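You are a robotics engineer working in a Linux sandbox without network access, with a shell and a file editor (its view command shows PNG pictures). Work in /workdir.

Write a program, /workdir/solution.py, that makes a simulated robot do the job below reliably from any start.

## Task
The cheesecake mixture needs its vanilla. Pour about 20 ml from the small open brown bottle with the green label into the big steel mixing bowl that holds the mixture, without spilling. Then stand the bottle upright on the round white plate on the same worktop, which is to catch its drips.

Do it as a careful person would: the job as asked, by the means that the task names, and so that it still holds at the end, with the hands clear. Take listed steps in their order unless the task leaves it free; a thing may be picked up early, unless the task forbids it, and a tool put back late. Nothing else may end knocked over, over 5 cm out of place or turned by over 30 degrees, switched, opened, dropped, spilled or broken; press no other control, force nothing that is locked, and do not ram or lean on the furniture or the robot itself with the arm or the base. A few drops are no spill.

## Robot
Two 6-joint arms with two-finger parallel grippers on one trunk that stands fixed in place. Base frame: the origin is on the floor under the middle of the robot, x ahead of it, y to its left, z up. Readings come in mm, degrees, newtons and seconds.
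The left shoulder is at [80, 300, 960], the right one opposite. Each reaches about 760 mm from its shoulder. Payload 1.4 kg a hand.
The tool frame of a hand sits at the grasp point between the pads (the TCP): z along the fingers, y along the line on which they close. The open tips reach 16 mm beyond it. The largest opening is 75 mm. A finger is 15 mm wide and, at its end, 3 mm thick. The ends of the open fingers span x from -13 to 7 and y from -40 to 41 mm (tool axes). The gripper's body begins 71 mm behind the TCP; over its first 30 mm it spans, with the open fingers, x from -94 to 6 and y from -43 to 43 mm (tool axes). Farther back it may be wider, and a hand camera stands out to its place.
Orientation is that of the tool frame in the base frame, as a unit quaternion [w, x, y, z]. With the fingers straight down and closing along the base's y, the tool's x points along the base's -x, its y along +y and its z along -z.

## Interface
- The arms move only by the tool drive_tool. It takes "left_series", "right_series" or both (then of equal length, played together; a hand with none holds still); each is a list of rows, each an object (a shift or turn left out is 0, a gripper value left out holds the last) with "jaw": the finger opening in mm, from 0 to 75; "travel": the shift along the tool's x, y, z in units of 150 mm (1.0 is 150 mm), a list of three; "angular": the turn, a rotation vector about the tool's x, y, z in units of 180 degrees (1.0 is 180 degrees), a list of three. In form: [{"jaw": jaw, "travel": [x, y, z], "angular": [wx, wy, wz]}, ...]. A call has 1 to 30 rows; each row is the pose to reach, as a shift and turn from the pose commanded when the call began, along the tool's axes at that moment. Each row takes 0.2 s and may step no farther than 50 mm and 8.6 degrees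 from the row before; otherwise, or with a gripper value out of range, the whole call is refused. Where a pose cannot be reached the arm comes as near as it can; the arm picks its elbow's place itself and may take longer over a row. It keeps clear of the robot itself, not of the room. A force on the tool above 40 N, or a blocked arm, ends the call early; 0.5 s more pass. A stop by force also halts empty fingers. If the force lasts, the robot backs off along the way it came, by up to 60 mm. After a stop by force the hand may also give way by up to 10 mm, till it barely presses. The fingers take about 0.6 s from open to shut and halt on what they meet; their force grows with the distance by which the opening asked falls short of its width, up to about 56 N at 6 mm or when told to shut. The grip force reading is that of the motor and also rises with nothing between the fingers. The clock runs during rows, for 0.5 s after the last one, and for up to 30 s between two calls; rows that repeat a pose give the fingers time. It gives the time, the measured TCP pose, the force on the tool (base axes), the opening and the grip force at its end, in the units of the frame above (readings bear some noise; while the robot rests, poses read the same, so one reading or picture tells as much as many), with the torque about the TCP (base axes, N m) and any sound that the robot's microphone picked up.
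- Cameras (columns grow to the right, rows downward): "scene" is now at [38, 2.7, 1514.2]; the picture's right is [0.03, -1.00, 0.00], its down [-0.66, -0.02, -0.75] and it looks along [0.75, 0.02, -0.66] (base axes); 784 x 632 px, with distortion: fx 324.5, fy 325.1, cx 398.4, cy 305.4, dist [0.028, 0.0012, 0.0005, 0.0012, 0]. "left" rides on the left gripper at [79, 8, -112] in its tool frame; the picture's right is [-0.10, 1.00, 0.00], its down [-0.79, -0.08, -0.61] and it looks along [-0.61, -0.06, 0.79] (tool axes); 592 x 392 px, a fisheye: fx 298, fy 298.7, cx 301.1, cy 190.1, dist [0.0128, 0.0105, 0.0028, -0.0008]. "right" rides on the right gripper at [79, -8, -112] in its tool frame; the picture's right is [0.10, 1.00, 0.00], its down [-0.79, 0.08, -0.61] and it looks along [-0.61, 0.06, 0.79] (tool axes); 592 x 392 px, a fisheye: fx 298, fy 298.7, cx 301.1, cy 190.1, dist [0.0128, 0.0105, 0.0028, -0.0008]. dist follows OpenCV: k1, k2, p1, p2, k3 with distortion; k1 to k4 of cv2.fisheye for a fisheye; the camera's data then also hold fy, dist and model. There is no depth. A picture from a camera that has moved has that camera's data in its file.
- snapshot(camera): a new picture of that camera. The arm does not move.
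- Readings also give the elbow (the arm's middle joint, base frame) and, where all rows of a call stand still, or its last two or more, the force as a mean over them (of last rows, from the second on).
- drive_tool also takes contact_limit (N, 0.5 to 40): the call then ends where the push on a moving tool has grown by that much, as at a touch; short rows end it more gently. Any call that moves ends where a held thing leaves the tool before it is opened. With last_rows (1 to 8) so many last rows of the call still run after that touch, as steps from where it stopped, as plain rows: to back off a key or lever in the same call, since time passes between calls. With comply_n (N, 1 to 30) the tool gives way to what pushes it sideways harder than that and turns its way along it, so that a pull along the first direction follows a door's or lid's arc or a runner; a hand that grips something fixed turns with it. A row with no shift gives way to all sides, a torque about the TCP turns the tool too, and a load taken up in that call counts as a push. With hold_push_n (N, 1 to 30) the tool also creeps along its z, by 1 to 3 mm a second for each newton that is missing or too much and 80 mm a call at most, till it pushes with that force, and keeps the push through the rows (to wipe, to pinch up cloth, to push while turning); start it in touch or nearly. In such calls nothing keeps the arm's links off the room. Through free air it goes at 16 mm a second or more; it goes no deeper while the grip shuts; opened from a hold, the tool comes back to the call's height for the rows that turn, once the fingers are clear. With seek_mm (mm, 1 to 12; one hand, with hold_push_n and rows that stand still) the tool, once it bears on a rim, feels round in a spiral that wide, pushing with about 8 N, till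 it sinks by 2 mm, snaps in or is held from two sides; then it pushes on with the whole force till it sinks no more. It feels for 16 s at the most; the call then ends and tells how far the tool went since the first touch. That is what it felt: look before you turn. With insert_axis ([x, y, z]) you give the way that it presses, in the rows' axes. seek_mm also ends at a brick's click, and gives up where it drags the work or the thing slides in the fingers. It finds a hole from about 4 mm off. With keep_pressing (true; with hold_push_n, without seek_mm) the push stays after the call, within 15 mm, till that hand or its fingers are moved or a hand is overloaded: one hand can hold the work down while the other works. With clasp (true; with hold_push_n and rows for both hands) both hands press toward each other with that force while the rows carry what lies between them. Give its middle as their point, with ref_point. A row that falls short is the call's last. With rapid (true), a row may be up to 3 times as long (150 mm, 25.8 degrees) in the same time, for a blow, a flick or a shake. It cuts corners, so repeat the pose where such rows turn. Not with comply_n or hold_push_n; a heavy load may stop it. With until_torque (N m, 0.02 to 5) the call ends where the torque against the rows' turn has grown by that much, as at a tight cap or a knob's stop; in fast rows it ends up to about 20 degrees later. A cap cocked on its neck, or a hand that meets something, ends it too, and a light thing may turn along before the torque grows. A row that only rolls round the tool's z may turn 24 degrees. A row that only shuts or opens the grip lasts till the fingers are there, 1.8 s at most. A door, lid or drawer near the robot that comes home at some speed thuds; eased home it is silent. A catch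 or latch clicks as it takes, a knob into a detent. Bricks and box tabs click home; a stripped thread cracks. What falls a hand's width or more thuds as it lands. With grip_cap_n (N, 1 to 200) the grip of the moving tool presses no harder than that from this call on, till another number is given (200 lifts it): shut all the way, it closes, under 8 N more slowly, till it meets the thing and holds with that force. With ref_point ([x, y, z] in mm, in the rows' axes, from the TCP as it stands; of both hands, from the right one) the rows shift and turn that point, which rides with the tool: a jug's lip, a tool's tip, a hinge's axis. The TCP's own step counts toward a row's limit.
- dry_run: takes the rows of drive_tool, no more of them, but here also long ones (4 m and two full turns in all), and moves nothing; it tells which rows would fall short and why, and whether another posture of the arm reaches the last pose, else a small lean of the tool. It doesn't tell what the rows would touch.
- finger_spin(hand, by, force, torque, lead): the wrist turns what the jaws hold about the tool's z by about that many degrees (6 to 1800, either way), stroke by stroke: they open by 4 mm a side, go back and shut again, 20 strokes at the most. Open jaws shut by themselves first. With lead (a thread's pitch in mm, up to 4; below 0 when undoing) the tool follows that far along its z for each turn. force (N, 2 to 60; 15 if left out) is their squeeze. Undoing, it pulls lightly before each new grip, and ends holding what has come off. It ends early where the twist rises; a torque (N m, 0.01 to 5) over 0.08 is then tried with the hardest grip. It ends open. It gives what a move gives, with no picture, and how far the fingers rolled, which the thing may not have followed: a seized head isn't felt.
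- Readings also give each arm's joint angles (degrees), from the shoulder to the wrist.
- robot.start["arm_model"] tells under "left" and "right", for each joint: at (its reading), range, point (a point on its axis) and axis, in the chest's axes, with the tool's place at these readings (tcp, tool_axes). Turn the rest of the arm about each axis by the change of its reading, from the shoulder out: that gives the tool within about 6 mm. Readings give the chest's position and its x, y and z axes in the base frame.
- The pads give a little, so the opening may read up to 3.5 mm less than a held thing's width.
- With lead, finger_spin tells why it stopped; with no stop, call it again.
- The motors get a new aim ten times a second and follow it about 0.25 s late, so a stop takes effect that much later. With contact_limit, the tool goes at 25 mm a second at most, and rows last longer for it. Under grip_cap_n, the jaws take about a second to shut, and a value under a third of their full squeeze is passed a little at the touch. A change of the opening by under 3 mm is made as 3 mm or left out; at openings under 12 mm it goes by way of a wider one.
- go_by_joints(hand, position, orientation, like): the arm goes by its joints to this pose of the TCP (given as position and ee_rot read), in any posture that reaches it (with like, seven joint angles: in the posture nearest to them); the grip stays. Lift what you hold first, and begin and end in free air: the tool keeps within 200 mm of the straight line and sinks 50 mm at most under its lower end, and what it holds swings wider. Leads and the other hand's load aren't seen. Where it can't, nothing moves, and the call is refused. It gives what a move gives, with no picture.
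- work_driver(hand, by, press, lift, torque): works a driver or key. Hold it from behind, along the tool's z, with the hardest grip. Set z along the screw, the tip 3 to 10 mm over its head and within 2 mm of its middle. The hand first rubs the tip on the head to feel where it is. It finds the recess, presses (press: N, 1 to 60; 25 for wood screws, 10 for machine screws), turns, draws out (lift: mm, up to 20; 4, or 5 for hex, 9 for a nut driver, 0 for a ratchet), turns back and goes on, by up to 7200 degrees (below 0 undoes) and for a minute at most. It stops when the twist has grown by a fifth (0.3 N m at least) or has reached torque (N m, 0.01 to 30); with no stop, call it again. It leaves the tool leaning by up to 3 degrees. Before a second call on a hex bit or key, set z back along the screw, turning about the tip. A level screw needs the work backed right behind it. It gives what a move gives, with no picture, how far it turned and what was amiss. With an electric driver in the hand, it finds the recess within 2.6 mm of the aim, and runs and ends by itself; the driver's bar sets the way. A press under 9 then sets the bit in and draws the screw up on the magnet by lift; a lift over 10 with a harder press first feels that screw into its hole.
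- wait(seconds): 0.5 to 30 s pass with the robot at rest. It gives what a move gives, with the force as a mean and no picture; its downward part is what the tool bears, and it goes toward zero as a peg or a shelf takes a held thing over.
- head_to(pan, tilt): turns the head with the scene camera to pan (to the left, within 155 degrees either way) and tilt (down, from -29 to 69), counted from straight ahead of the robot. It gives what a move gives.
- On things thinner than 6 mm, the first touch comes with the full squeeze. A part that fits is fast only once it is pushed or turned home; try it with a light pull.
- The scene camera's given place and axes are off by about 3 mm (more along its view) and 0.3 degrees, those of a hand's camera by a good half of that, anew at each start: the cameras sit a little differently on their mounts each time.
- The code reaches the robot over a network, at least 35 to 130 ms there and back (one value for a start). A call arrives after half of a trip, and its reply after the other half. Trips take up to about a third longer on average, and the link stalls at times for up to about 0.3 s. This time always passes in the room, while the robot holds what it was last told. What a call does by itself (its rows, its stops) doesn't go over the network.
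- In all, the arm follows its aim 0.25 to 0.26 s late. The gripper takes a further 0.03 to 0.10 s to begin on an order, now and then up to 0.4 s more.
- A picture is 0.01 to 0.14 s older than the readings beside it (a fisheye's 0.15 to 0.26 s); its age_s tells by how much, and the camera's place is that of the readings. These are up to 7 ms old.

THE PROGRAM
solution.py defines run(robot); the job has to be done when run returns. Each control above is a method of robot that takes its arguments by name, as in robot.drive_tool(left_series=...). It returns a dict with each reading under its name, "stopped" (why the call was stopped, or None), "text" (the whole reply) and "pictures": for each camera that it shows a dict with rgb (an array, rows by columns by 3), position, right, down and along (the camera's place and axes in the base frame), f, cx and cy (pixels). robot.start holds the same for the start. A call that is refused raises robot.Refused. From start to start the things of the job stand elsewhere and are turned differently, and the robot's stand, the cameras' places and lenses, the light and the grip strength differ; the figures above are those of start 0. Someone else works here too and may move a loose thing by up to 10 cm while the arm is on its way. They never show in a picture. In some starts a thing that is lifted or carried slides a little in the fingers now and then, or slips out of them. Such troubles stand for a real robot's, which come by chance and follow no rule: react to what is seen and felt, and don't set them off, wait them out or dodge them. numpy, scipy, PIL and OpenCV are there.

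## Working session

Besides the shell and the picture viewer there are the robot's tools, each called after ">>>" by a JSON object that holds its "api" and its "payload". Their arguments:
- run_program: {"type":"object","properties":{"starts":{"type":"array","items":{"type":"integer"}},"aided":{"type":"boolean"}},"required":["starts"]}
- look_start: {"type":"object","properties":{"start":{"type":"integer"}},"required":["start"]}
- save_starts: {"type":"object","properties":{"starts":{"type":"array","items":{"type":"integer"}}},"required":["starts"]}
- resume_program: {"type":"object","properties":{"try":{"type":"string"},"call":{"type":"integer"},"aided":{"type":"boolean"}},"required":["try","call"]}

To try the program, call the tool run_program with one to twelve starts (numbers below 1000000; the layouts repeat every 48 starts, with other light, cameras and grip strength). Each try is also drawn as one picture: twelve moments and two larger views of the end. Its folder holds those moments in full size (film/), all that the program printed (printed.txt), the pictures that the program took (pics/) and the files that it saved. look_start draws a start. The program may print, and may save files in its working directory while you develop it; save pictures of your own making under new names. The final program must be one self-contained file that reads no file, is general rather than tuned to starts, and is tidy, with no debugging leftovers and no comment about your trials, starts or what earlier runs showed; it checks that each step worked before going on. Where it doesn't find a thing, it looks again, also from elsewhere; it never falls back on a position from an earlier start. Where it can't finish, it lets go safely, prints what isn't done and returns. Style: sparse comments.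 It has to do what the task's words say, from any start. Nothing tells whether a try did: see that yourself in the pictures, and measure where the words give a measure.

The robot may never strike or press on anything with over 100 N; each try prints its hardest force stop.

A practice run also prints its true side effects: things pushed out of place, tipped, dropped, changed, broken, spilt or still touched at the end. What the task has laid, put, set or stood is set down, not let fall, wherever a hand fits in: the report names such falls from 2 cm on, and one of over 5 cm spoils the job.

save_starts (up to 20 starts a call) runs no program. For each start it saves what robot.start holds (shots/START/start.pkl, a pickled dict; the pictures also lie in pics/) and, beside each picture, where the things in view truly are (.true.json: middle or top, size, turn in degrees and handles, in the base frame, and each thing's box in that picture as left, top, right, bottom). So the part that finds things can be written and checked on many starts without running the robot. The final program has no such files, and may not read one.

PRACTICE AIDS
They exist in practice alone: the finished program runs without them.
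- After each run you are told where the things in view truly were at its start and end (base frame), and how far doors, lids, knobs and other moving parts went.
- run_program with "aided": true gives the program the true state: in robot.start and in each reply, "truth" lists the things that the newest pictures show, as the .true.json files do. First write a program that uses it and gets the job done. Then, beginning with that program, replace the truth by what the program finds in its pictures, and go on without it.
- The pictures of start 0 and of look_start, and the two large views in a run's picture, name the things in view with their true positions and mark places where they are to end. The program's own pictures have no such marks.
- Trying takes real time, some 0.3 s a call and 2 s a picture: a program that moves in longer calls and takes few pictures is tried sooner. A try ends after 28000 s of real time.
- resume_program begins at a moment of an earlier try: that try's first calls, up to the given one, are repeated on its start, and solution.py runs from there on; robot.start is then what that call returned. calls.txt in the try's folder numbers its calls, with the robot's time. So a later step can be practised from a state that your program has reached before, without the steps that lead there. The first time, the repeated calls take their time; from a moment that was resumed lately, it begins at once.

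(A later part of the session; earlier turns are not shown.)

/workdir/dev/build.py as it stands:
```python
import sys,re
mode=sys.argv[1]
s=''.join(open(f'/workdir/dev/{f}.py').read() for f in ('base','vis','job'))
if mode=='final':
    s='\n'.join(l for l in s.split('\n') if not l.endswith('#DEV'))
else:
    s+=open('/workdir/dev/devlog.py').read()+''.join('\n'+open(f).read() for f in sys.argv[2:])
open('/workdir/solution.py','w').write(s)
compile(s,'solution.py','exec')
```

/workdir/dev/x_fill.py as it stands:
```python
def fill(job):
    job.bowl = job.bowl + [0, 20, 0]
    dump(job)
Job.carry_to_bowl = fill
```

>>> {"api": "resume_program", "payload": {"try": "046_start152", "call": 359, "aided": true}}

```text
start 152: the program ran to its end; ended at 180 s after 7 calls; force stops 0; side effects: vanilla bottle tipped; spilled 38 ml or g; vanilla bottle is still touched; vanilla bottle was dropped, not set down; something was spilt; picture: runs/049_start152/film.png
truly, at the start (base frame, mm): vanilla extract bottle middle [540.0, -59.0, 962.0], turned -81.0 degrees; steel mixing bowl middle [649.0, 231.0, 973.0], turned -45.0 degrees; side plate middle [638.0, -232.0, 910.0], turned 125.0 degrees; mixer speed switch middle [368.0, 355.0, 1014.0], slid to -0.0 (shut 0.0, open 21.0); hand mixer middle [428.0, 326.0, 1002.0], turned -26.0 degrees; beater middle [528.0, 258.0, 1057.0], turned 64.0 degrees; beater middle [543.0, 291.0, 1057.0], turned 64.0 degrees; front left ring key middle [643.0, 127.0, 903.0], slid to -0.0 (shut 0.0, open 2.0); back left ring key middle [661.0, 108.0, 903.0], slid to -0.0 (shut 0.0, open 2.0); right pan cupboard door middle [391.0, 286.0, 509.0], turned to 0.0 degrees (shut 0.0, open 92.0); top baking drawer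 middle [764.0, -205.0, 756.0], slid to 0.0 (shut 0.0, open 380.0); bamboo chopping board middle [607.0, 507.0, 911.0], turned -47.0 degrees; front right ring key middle [680.0, 90.0, 903.0], slid to -0.0 (shut 0.0, open 2.0); dessert glass middle [378.0, 653.0, 941.0], turned -45.0 degrees; black bottle cap middle [785.0, -148.0, 908.0], turned -45.0 degrees; strawberry middle [582.0, 554.0, 941.0], turned -25.0 degrees
truly, at the end (base frame, mm): vanilla extract bottle middle [560.0, -83.0, 1198.0], turned 71.0 degrees; steel mixing bowl middle [649.0, 231.0, 973.0], turned -45.0 degrees; side plate middle [638.0, -232.0, 910.0], turned 125.0 degrees; beater middle [528.0, 258.0, 1057.0], turned 64.0 degrees; back right ring key middle [698.0, 71.0, 903.0], slid to -0.0 (shut 0.0, open 2.0); hob minus key middle [724.0, 45.0, 903.0], slid to -0.0 (shut 0.0, open 2.0); front right ring key middle [680.0, 90.0, 903.0], slid to -0.0 (shut 0.0, open 2.0); hob plus key middle [744.0, 25.0, 903.0], slid to -0.0 (shut 0.0, open 2.0); back left ring key middle [661.0, 108.0, 903.0], slid to -0.0 (shut 0.0, open 2.0); black bottle cap middle [785.0, -148.0, 908.0], turned -45.0 degrees; hob power key middle [770.0, -1.0, 903.0], slid to -0.0 (shut 0.0, open 2.0); front left ring key middle [643.0, 127.0, 903.0], slid to -0.0 (shut 0.0, open 2.0); beater middle [543.0, 291.0, 1057.0], turned 64.0 degrees
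truly, parts that move: mixer speed switch slides from 0 (shut) to 21 (open) mm: -0 at the start, -0 to -0 on the way, -0 at the end; front left ring key slides from 0 (shut) to 2 (open) mm: -0 at the start, -0 to -0 on the way, -0 at the end; back left ring key slides from 0 (shut) to 2 (open) mm: -0 at the start, -0 to -0 on the way, -0 at the end; right pan cupboard door turns from 0 (shut) to 92 (open) degrees: 0 at the start, 0 to 0 on the way, 0 at the end; top baking drawer slides from 0 (shut) to 380 (open) mm: 0 at the start, 0 to 0 on the way, 0 at the end; front right ring key slides from 0 (shut) to 2 (open) mm: -0 at the start, -0 to -0 on the way, -0 at the end; back right ring key slides from 0 (shut) to 2 (open) mm: -0 at the start, -0 to -0 on the way, -0 at the end; hob minus key slides from 0 (shut) to 2 (open) mm: -0 at the start, -0 to -0 on the way, -0 at the end
```

>>> {"api": "resume_program", "payload": {"try": "046_start154", "call": 322, "aided": true}}

```text
start 154: the program ran to its end; ended at 165 s after 7 calls; force stops 0; side effects: vanilla bottle tipped; spilled 35 ml or g; vanilla bottle is still touched; something was spilt; picture: runs/050_start154/film.png
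truly, at the start (base frame, mm): vanilla extract bottle middle [575.0, 94.0, 962.0], turned -105.0 degrees; steel mixing bowl middle [649.0, 302.0, 973.0], turned -45.0 degrees; side plate middle [623.0, -165.0, 910.0], turned -52.0 degrees; mixer speed switch middle [368.0, 425.0, 1014.0], slid to -0.0 (shut 0.0, open 21.0); hand mixer middle [428.0, 397.0, 1002.0], turned -26.0 degrees; beater middle [528.0, 329.0, 1057.0], turned 64.0 degrees; beater middle [543.0, 361.0, 1057.0], turned 64.0 degrees; front left ring key middle [643.0, 197.0, 903.0], slid to -0.0 (shut 0.0, open 2.0); back left ring key middle [661.0, 179.0, 903.0], slid to -0.0 (shut 0.0, open 2.0); right pan cupboard door middle [391.0, 357.0, 509.0], turned to 0.0 degrees (shut 0.0, open 92.0); front right ring key middle [680.0, 161.0, 903.0], slid to -0.0 (shut 0.0, open 2.0); bamboo chopping board middle [607.0, 577.0, 911.0], turned -47.0 degrees; back right ring key middle [698.0, 142.0, 903.0], slid to -0.0 (shut 0.0, open 2.0); top baking drawer middle [764.0, -134.0, 756.0], slid to 0.0 (shut 0.0, open 380.0); strawberry middle [582.0, 624.0, 941.0], turned -25.0 degrees; dessert glass middle [378.0, 723.0, 941.0], turned -45.0 degrees
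truly, at the end (base frame, mm): vanilla extract bottle middle [551.0, -3.0, 1203.0], turned 153.0 degrees; steel mixing bowl middle [649.0, 302.0, 973.0], turned -45.0 degrees; side plate middle [623.0, -165.0, 910.0], turned -52.0 degrees; beater middle [528.0, 329.0, 1057.0], turned 64.0 degrees; back right ring key middle [698.0, 142.0, 903.0], slid to -0.0 (shut 0.0, open 2.0); front right ring key middle [680.0, 161.0, 903.0], slid to -0.0 (shut 0.0, open 2.0); hob minus key middle [724.0, 116.0, 903.0], slid to -0.0 (shut 0.0, open 2.0); back left ring key middle [661.0, 179.0, 903.0], slid to -0.0 (shut 0.0, open 2.0); hob plus key middle [744.0, 96.0, 903.0], slid to -0.0 (shut 0.0, open 2.0); front left ring key middle [643.0, 197.0, 903.0], slid to -0.0 (shut 0.0, open 2.0); hob power key middle [770.0, 70.0, 903.0], slid to -0.0 (shut 0.0, open 2.0); black bottle cap middle [785.0, -78.0, 908.0], turned -45.0 degrees; beater middle [543.0, 361.0, 1057.0], turned 64.0 degrees
truly, parts that move: mixer speed switch slides from 0 (shut) to 21 (open) mm: -0 at the start, -0 to -0 on the way, -0 at the end; front left ring key slides from 0 (shut) to 2 (open) mm: -0 at the start, -0 to -0 on the way, -0 at the end; back left ring key slides from 0 (shut) to 2 (open) mm: -0 at the start, -0 to -0 on the way, -0 at the end; right pan cupboard door turns from 0 (shut) to 92 (open) degrees: 0 at the start, 0 to 0 on the way, 0 at the end; front right ring key slides from 0 (shut) to 2 (open) mm: -0 at the start, -0 to -0 on the way, -0 at the end; back right ring key slides from 0 (shut) to 2 (open) mm: -0 at the start, -0 to -0 on the way, -0 at the end; top baking drawer slides from 0 (shut) to 380 (open) mm: 0 at the start, 0 to 0 on the way, 0 at the end; hob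 plus key slides from 0 (shut) to 2 (open) mm: -0 at the start, -0 to -0 on the way, -0 at the end
```

>>> {"api": "resume_program", "payload": {"try": "046_start155", "call": 257, "aided": true}}

```text
start 155: the program ran to its end; ended at 135 s after 7 calls; force stops 0; side effects: vanilla bottle tipped; spilled 52 ml or g; vanilla bottle is still touched; something was spilt; picture: runs/051_start155/film.png
truly, at the start (base frame, mm): vanilla extract bottle middle [489.0, 27.0, 962.0], turned -84.0 degrees; steel mixing bowl middle [649.0, 302.0, 973.0], turned -45.0 degrees; side plate middle [690.0, -204.0, 910.0], turned 131.0 degrees; mixer speed switch middle [368.0, 425.0, 1014.0], slid to -0.0 (shut 0.0, open 21.0); hand mixer middle [428.0, 397.0, 1002.0], turned -26.0 degrees; beater middle [528.0, 329.0, 1057.0], turned 64.0 degrees; beater middle [543.0, 361.0, 1057.0], turned 64.0 degrees; front left ring key middle [643.0, 197.0, 903.0], slid to -0.0 (shut 0.0, open 2.0); back left ring key middle [661.0, 179.0, 903.0], slid to -0.0 (shut 0.0, open 2.0); right pan cupboard door middle [391.0, 357.0, 509.0], turned to 0.0 degrees (shut 0.0, open 92.0); front right ring key middle [680.0, 161.0, 903.0], slid to -0.0 (shut 0.0, open 2.0); bamboo chopping board middle [607.0, 577.0, 911.0], turned -47.0 degrees; back right ring key middle [698.0, 142.0, 903.0], slid to -0.0 (shut 0.0, open 2.0); top baking drawer middle [764.0, -134.0, 756.0], slid to 0.0 (shut 0.0, open 380.0); strawberry middle [582.0, 624.0, 941.0], turned -25.0 degrees; black bottle cap middle [785.0, -78.0, 908.0], turned -45.0 degrees
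truly, at the end (base frame, mm): vanilla extract bottle middle [586.0, -9.0, 1179.0], turned 64.0 degrees; steel mixing bowl middle [649.0, 302.0, 973.0], turned -45.0 degrees; side plate middle [690.0, -204.0, 910.0], turned 131.0 degrees; hob minus key middle [724.0, 116.0, 903.0], slid to -0.0 (shut 0.0, open 2.0); back right ring key middle [698.0, 142.0, 903.0], slid to -0.0 (shut 0.0, open 2.0); hob plus key middle [744.0, 96.0, 903.0], slid to -0.0 (shut 0.0, open 2.0); front right ring key middle [680.0, 161.0, 903.0], slid to -0.0 (shut 0.0, open 2.0); black bottle cap middle [785.0, -78.0, 908.0], turned -45.0 degrees; hob power key middle [770.0, 70.0, 903.0], slid to -0.0 (shut 0.0, open 2.0); back left ring key middle [661.0, 179.0, 903.0], slid to -0.0 (shut 0.0, open 2.0); front left ring key middle [643.0, 197.0, 903.0], slid to -0.0 (shut 0.0, open 2.0); beater middle [528.0, 329.0, 1057.0], turned 64.0 degrees; beater middle [543.0, 361.0, 1057.0], turned 64.0 degrees; mixer cord middle [846.0, 187.0, 909.0]
truly, parts that move: mixer speed switch slides from 0 (shut) to 21 (open) mm: -0 at the start, -0 to -0 on the way, -0 at the end; front left ring key slides from 0 (shut) to 2 (open) mm: -0 at the start, -0 to -0 on the way, -0 at the end; back left ring key slides from 0 (shut) to 2 (open) mm: -0 at the start, -0 to -0 on the way, -0 at the end; right pan cupboard door turns from 0 (shut) to 92 (open) degrees: 0 at the start, 0 to 0 on the way, 0 at the end; front right ring key slides from 0 (shut) to 2 (open) mm: -0 at the start, -0 to -0 on the way, -0 at the end; back right ring key slides from 0 (shut) to 2 (open) mm: -0 at the start, -0 to -0 on the way, -0 at the end; top baking drawer slides from 0 (shut) to 380 (open) mm: 0 at the start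, 0 to 0 on the way, 0 at the end; hob minus key slides from 0 (shut) to 2 (open) mm: -0 at the start, -0 to -0 on the way, -0 at the end
```

>>> {"api": "resume_program", "payload": {"try": "046_start157", "call": 169, "aided": true}}

```text
start 157: the program ran to its end; ended at 109 s after 7 calls; force stops 0; side effects: vanilla bottle tipped; spilled 53 ml or g; vanilla bottle is still touched; something was spilt; picture: runs/052_start157/film.png
truly, at the start (base frame, mm): vanilla extract bottle middle [536.0, 33.0, 962.0], turned 174.0 degrees; steel mixing bowl middle [685.0, 266.0, 973.0], turned -45.0 degrees; side plate middle [614.0, -140.0, 910.0], turned 30.0 degrees; hand mixer middle [463.0, 361.0, 1002.0], turned -26.0 degrees; beater middle [563.0, 294.0, 1057.0], turned 64.0 degrees; beater middle [579.0, 326.0, 1057.0], turned 64.0 degrees; front left ring key middle [678.0, 162.0, 903.0], slid to -0.0 (shut 0.0, open 2.0); back left ring key middle [697.0, 144.0, 903.0], slid to -0.0 (shut 0.0, open 2.0); front right ring key middle [715.0, 125.0, 903.0], slid to -0.0 (shut 0.0, open 2.0); back right ring key middle [733.0, 107.0, 903.0], slid to -0.0 (shut 0.0, open 2.0); right pan cupboard door middle [427.0, 321.0, 509.0], turned to 0.0 degrees (shut 0.0, open 92.0); bamboo chopping board middle [642.0, 542.0, 911.0], turned -47.0 degrees; strawberry middle [617.0, 589.0, 941.0], turned -25.0 degrees; top baking drawer middle [799.0, -170.0, 756.0], slid to 0.0 (shut 0.0, open 380.0)
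truly, at the end (base frame, mm): vanilla extract bottle middle [563.0, -24.0, 1210.0], turned -172.0 degrees; steel mixing bowl middle [685.0, 266.0, 973.0], turned -45.0 degrees; side plate middle [614.0, -140.0, 910.0], turned 30.0 degrees; beater middle [563.0, 294.0, 1057.0], turned 64.0 degrees; front right ring key middle [715.0, 125.0, 903.0], slid to -0.0 (shut 0.0, open 2.0); back right ring key middle [733.0, 107.0, 903.0], slid to -0.0 (shut 0.0, open 2.0); beater middle [579.0, 326.0, 1057.0], turned 64.0 degrees; back left ring key middle [697.0, 144.0, 903.0], slid to -0.0 (shut 0.0, open 2.0); front left ring key middle [678.0, 162.0, 903.0], slid to -0.0 (shut 0.0, open 2.0); hob minus key middle [759.0, 81.0, 903.0], slid to -0.0 (shut 0.0, open 2.0); hob plus key middle [779.0, 61.0, 903.0], slid to -0.0 (shut 0.0, open 2.0); hob power key middle [805.0, 35.0, 903.0], slid to -0.0 (shut 0.0, open 2.0); black bottle cap middle [820.0, -113.0, 908.0], turned -45.0 degrees
truly, parts that move: front left ring key slides from 0 (shut) to 2 (open) mm: -0 at the start, -0 to -0 on the way, -0 at the end; back left ring key slides from 0 (shut) to 2 (open) mm: -0 at the start, -0 to -0 on the way, -0 at the end; front right ring key slides from 0 (shut) to 2 (open) mm: -0 at the start, -0 to -0 on the way, -0 at the end; back right ring key slides from 0 (shut) to 2 (open) mm: -0 at the start, -0 to -0 on the way, -0 at the end; right pan cupboard door turns from 0 (shut) to 92 (open) degrees: 0 at the start, 0 to 0 on the way, 0 at the end; top baking drawer slides from 0 (shut) to 380 (open) mm: 0 at the start, 0 to 0 on the way, 0 at the end; hob minus key slides from 0 (shut) to 2 (open) mm: -0 at the start, -0 to -0 on the way, -0 at the end; hob plus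 key slides from 0 (shut) to 2 (open) mm: -0 at the start, -0 to -0 on the way, -0 at the end
```

>>> {"api": "resume_program", "payload": {"try": "046_start160", "call": 313, "aided": true}}

```text
start 160: the program ran to its end; ended at 179 s after 7 calls; force stops 0; side effects: vanilla bottle tipped; spilled 40 ml or g; vanilla bottle is still touched; something was spilt; picture: runs/053_start160/film.png
truly, at the start (base frame, mm): vanilla extract bottle middle [526.0, -50.0, 962.0], turned 60.0 degrees; steel mixing bowl middle [685.0, 266.0, 973.0], turned -45.0 degrees; side plate middle [689.0, -180.0, 910.0], turned -134.0 degrees; hand mixer middle [463.0, 361.0, 1002.0], turned -26.0 degrees; beater middle [563.0, 294.0, 1057.0], turned 64.0 degrees; beater middle [579.0, 326.0, 1057.0], turned 64.0 degrees; front left ring key middle [678.0, 162.0, 903.0], slid to -0.0 (shut 0.0, open 2.0); back left ring key middle [697.0, 144.0, 903.0], slid to -0.0 (shut 0.0, open 2.0); hob minus key middle [759.0, 81.0, 903.0], slid to -0.0 (shut 0.0, open 2.0); right pan cupboard door middle [427.0, 321.0, 509.0], turned to 0.0 degrees (shut 0.0, open 92.0); bamboo chopping board middle [642.0, 542.0, 911.0], turned -47.0 degrees; hob plus key middle [779.0, 61.0, 903.0], slid to -0.0 (shut 0.0, open 2.0); strawberry middle [617.0, 589.0, 941.0], turned -25.0 degrees; top baking drawer middle [799.0, -170.0, 756.0], slid to 0.0 (shut 0.0, open 380.0)
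truly, at the end (base frame, mm): vanilla extract bottle middle [590.0, -34.0, 1199.0], turned -77.0 degrees; steel mixing bowl middle [685.0, 266.0, 973.0], turned -45.0 degrees; side plate middle [689.0, -180.0, 910.0], turned -134.0 degrees; beater middle [563.0, 294.0, 1057.0], turned 64.0 degrees; back right ring key middle [733.0, 107.0, 903.0], slid to -0.0 (shut 0.0, open 2.0); front right ring key middle [715.0, 125.0, 903.0], slid to -0.0 (shut 0.0, open 2.0); hob minus key middle [759.0, 81.0, 903.0], slid to -0.0 (shut 0.0, open 2.0); back left ring key middle [697.0, 144.0, 903.0], slid to -0.0 (shut 0.0, open 2.0); hob plus key middle [779.0, 61.0, 903.0], slid to -0.0 (shut 0.0, open 2.0); front left ring key middle [678.0, 162.0, 903.0], slid to -0.0 (shut 0.0, open 2.0); hob power key middle [805.0, 35.0, 903.0], slid to -0.0 (shut 0.0, open 2.0); black bottle cap middle [820.0, -113.0, 908.0], turned -45.0 degrees; beater middle [579.0, 326.0, 1057.0], turned 64.0 degrees
truly, parts that move: front left ring key slides from 0 (shut) to 2 (open) mm: -0 at the start, -0 to -0 on the way, -0 at the end; back left ring key slides from 0 (shut) to 2 (open) mm: -0 at the start, -0 to -0 on the way, -0 at the end; hob minus key slides from 0 (shut) to 2 (open) mm: -0 at the start, -0 to -0 on the way, -0 at the end; right pan cupboard door turns from 0 (shut) to 92 (open) degrees: 0 at the start, 0 to 0 on the way, 0 at the end; hob plus key slides from 0 (shut) to 2 (open) mm: -0 at the start, -0 to -0 on the way, -0 at the end; top baking drawer slides from 0 (shut) to 380 (open) mm: 0 at the start, 0 to 0 on the way, 0 at the end; back right ring key slides from 0 (shut) to 2 (open) mm: -0 at the start, -0 to -0 on the way, -0 at the end; front right ring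 key slides from 0 (shut) to 2 (open) mm: -0 at the start, -0 to -0 on the way, -0 at the end
```

>>> {"api": "resume_program", "payload": {"try": "046_start166", "call": 267, "aided": true}}

```text
start 166: the program ran to its end; ended at 130 s after 7 calls; force stops 0; side effects: vanilla bottle tipped; spilled 45 ml or g; vanilla bottle is still touched; something was spilt; picture: runs/054_start166/film.png
truly, at the start (base frame, mm): vanilla extract bottle middle [539.0, -30.0, 962.0], turned 23.0 degrees; steel mixing bowl middle [685.0, 266.0, 973.0], turned -45.0 degrees; side plate middle [647.0, -165.0, 910.0], turned -58.0 degrees; hand mixer middle [463.0, 361.0, 1002.0], turned -26.0 degrees; beater middle [563.0, 294.0, 1057.0], turned 64.0 degrees; beater middle [579.0, 326.0, 1057.0], turned 64.0 degrees; front left ring key middle [678.0, 162.0, 903.0], slid to -0.0 (shut 0.0, open 2.0); back left ring key middle [697.0, 144.0, 903.0], slid to -0.0 (shut 0.0, open 2.0); front right ring key middle [715.0, 125.0, 903.0], slid to -0.0 (shut 0.0, open 2.0); back right ring key middle [733.0, 107.0, 903.0], slid to -0.0 (shut 0.0, open 2.0); right pan cupboard door middle [427.0, 321.0, 509.0], turned to 0.0 degrees (shut 0.0, open 92.0); hob minus key middle [759.0, 81.0, 903.0], slid to -0.0 (shut 0.0, open 2.0); bamboo chopping board middle [642.0, 542.0, 911.0], turned -47.0 degrees; hob plus key middle [779.0, 61.0, 903.0], slid to -0.0 (shut 0.0, open 2.0); strawberry middle [617.0, 589.0, 941.0], turned -25.0 degrees; top baking drawer middle [799.0, -170.0, 756.0], slid to 0.0 (shut 0.0, open 380.0)
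truly, at the end (base frame, mm): vanilla extract bottle middle [608.0, -49.0, 1190.0], turned -4.0 degrees; steel mixing bowl middle [685.0, 266.0, 973.0], turned -45.0 degrees; side plate middle [647.0, -165.0, 910.0], turned -58.0 degrees; hob minus key middle [759.0, 81.0, 903.0], slid to -0.0 (shut 0.0, open 2.0); back right ring key middle [733.0, 107.0, 903.0], slid to -0.0 (shut 0.0, open 2.0); hob plus key middle [779.0, 61.0, 903.0], slid to -0.0 (shut 0.0, open 2.0); front right ring key middle [715.0, 125.0, 903.0], slid to -0.0 (shut 0.0, open 2.0); black bottle cap middle [820.0, -113.0, 908.0], turned -45.0 degrees; back left ring key middle [697.0, 144.0, 903.0], slid to -0.0 (shut 0.0, open 2.0); hob power key middle [805.0, 35.0, 903.0], slid to -0.0 (shut 0.0, open 2.0); beater middle [563.0, 294.0, 1057.0], turned 64.0 degrees; front left ring key middle [678.0, 162.0, 903.0], slid to -0.0 (shut 0.0, open 2.0); beater middle [579.0, 326.0, 1057.0], turned 64.0 degrees; mixer cord middle [881.0, 151.0, 909.0]
truly, parts that move: front left ring key slides from 0 (shut) to 2 (open) mm: -0 at the start, -0 to -0 on the way, -0 at the end; back left ring key slides from 0 (shut) to 2 (open) mm: -0 at the start, -0 to -0 on the way, -0 at the end; front right ring key slides from 0 (shut) to 2 (open) mm: -0 at the start, -0 to -0 on the way, -0 at the end; back right ring key slides from 0 (shut) to 2 (open) mm: -0 at the start, -0 to -0 on the way, -0 at the end; right pan cupboard door turns from 0 (shut) to 92 (open) degrees: 0 at the start, 0 to 0 on the way, 0 at the end; hob minus key slides from 0 (shut) to 2 (open) mm: -0 at the start, -0 to -0 on the way, -0 at the end; hob plus key slides from 0 (shut) to 2 (open) mm: -0 at the start, -0 to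 -0 on the way, -0 at the end; top baking drawer slides from 0 (shut) to 380 (open) mm: 0 at the start, 0 to 0 on the way, 0 at the end
```

>>> {"api": "resume_program", "payload": {"try": "046_start167", "call": 221, "aided": true}}

```text
start 167: the program ran to its end; ended at 135 s after 7 calls; force stops 0; side effects: vanilla bottle tipped; spilled 47 ml or g; vanilla bottle is still touched; something was spilt; picture: runs/055_start167/film.png
truly, at the start (base frame, mm): vanilla extract bottle middle [585.0, 107.0, 962.0], turned -87.0 degrees; steel mixing bowl middle [720.0, 302.0, 973.0], turned -45.0 degrees; side plate middle [668.0, -131.0, 910.0], turned 33.0 degrees; mixer speed switch middle [438.0, 425.0, 1014.0], slid to -0.0 (shut 0.0, open 21.0); hand mixer middle [498.0, 397.0, 1002.0], turned -26.0 degrees; beater eject button middle [444.0, 423.0, 1062.0], slid to -0.0 (shut 0.0, open 5.0); beater middle [599.0, 329.0, 1057.0], turned 64.0 degrees; beater middle [614.0, 361.0, 1057.0], turned 64.0 degrees; right pan cupboard door middle [462.0, 357.0, 509.0], turned to 0.0 degrees (shut 0.0, open 92.0); front left ring key middle [713.0, 197.0, 903.0], slid to -0.0 (shut 0.0, open 2.0); back left ring key middle [732.0, 179.0, 903.0], slid to -0.0 (shut 0.0, open 2.0)
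truly, at the end (base frame, mm): vanilla extract bottle middle [631.0, 2.0, 1197.0], turned 128.0 degrees; steel mixing bowl middle [720.0, 302.0, 973.0], turned -45.0 degrees; side plate middle [668.0, -131.0, 910.0], turned 33.0 degrees; beater middle [599.0, 329.0, 1057.0], turned 64.0 degrees; back right ring key middle [769.0, 142.0, 903.0], slid to -0.0 (shut 0.0, open 2.0); hob minus key middle [795.0, 116.0, 903.0], slid to -0.0 (shut 0.0, open 2.0); front right ring key middle [750.0, 161.0, 903.0], slid to -0.0 (shut 0.0, open 2.0); back left ring key middle [732.0, 179.0, 903.0], slid to -0.0 (shut 0.0, open 2.0); hob plus key middle [815.0, 96.0, 903.0], slid to -0.0 (shut 0.0, open 2.0); front left ring key middle [713.0, 197.0, 903.0], slid to -0.0 (shut 0.0, open 2.0); hob power key middle [841.0, 70.0, 903.0], slid to -0.0 (shut 0.0, open 2.0); black bottle cap middle [856.0, -78.0, 908.0], turned -45.0 degrees; beater middle [614.0, 361.0, 1057.0], turned 64.0 degrees
truly, parts that move: mixer speed switch slides from 0 (shut) to 21 (open) mm: -0 at the start, -0 to -0 on the way, -0 at the end; beater eject button slides from 0 (shut) to 5 (open) mm: -0 at the start, -0 to -0 on the way, -0 at the end; right pan cupboard door turns from 0 (shut) to 92 (open) degrees: 0 at the start, 0 to 0 on the way, 0 at the end; front left ring key slides from 0 (shut) to 2 (open) mm: -0 at the start, -0 to -0 on the way, -0 at the end; back left ring key slides from 0 (shut) to 2 (open) mm: -0 at the start, -0 to -0 on the way, -0 at the end; front right ring key slides from 0 (shut) to 2 (open) mm: -0 at the start, -0 to -0 on the way, -0 at the end; back right ring key slides from 0 (shut) to 2 (open) mm: -0 at the start, -0 to -0 on the way, -0 at the end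; hob minus key slides from 0 (shut) to 2 (open) mm: -0 at the start, -0 to -0 on the way, -0 at the end
```

```bash
cd /workdir; python3 dev/build.py dev dev/x_fill.py; cat runs/046_start152/printed.txt; sed -n 1,60p runs/046_start152/calls.txt | tr '\n' ';'; ls runs/046_start152/film; grep -n "def dump" -A32 solution.py
```

```text
the bottle slipped from the fingers; trying again
The vanilla is poured and the bottle stands on the plate.
1 1.6 s drive_tool;2 3.2 s drive_tool;3 3.2 s snapshot;4 7.1 s drive_tool;5 7.2 s snapshot;6 9.0 s drive_tool;7 9.1 s snapshot;8 10.8 s drive_tool;9 10.9 s snapshot;10 12.8 s drive_tool;11 12.9 s snapshot;12 14.0 s drive_tool;13 14.1 s snapshot;14 15.2 s drive_tool;15 15.3 s snapshot;16 16.4 s drive_tool;17 16.4 s snapshot;18 17.5 s drive_tool;19 17.6 s snapshot;20 19.3 s drive_tool;21 19.4 s snapshot;22 21.0 s drive_tool;23 22.0 s drive_tool;24 22.8 s drive_tool;25 22.9 s snapshot;26 23.2 s snapshot;27 26.0 s drive_tool;28 27.6 s drive_tool;29 29.0 s drive_tool;30 32.3 s drive_tool;31 32.4 s snapshot;32 36.3 s drive_tool;33 36.4 s snapshot;34 38.2 s drive_tool;35 38.3 s snapshot;36 40.0 s drive_tool;37 40.1 s snapshot;38 42.0 s drive_tool;39 42.1 s snapshot;40 43.4 s drive_tool;41 43.5 s snapshot;42 44.6 s drive_tool;43 44.7 s snapshot;44 45.8 s drive_tool;45 45.9 s snapshot;46 46.9 s drive_tool;47 47.0 s snapshot;48 48.1 s drive_tool;49 48.2 s snapshot;50 50.1 s drive_tool;51 50.2 s snapshot;52 51.8 s drive_tool;53 52.9 s drive_tool;54 53.0 s snapshot;55 53.3 s snapshot;56 55.5 s drive_tool;57 55.6 s snapshot;58 60.0 s drive_tool;59 60.1 s snapshot;60 61.9 s drive_tool;00_0s.png
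01_14s.png
02_32s.png
03_50s.png
04_68s.png
05_85s.png
06_100s.png
07_117s.png
08_139s.png
09_165s.png
10_185s.png
11_199s.png
937:def dump(job):
938-    hand = job.left
939-    def frame(tilt, az, e):
940-        t, e, toward = np.radians(tilt), np.radians(e), heading(az)
941-        axis, top = UP * np.cos(t) + toward * np.sin(t), UP * np.sin(t) - toward * np.cos(t)
942-        return grip_frame(axis, heading(az + 90) * np.cos(e) + top * np.sin(e), 26)
943-    p = np.array([job.bowl[0] - 90, job.bowl[1] - 330, 1100.])
944-    hand.go(p, hand.R); hand.go(p, frame(105, 90, 0), deg=8)
945-    job.robot.wait(seconds=8)
946-    hand.go(p + 100 * UP, frame(135, 100, -20), deg=8)
947-    hand.read(job.robot.wait(seconds=15))
948-    job.picture('left')
949-    log('dumped', tr2(hand), tr(job), hand.p.round(), angle_between(hand.bottle()[1], UP))
950-    raise Stop
951-
952-def fill(job):
953-    job.bowl = job.bowl + [0, 20, 0]
954-    dump(job)
955-Job.carry_to_bowl = fill
```

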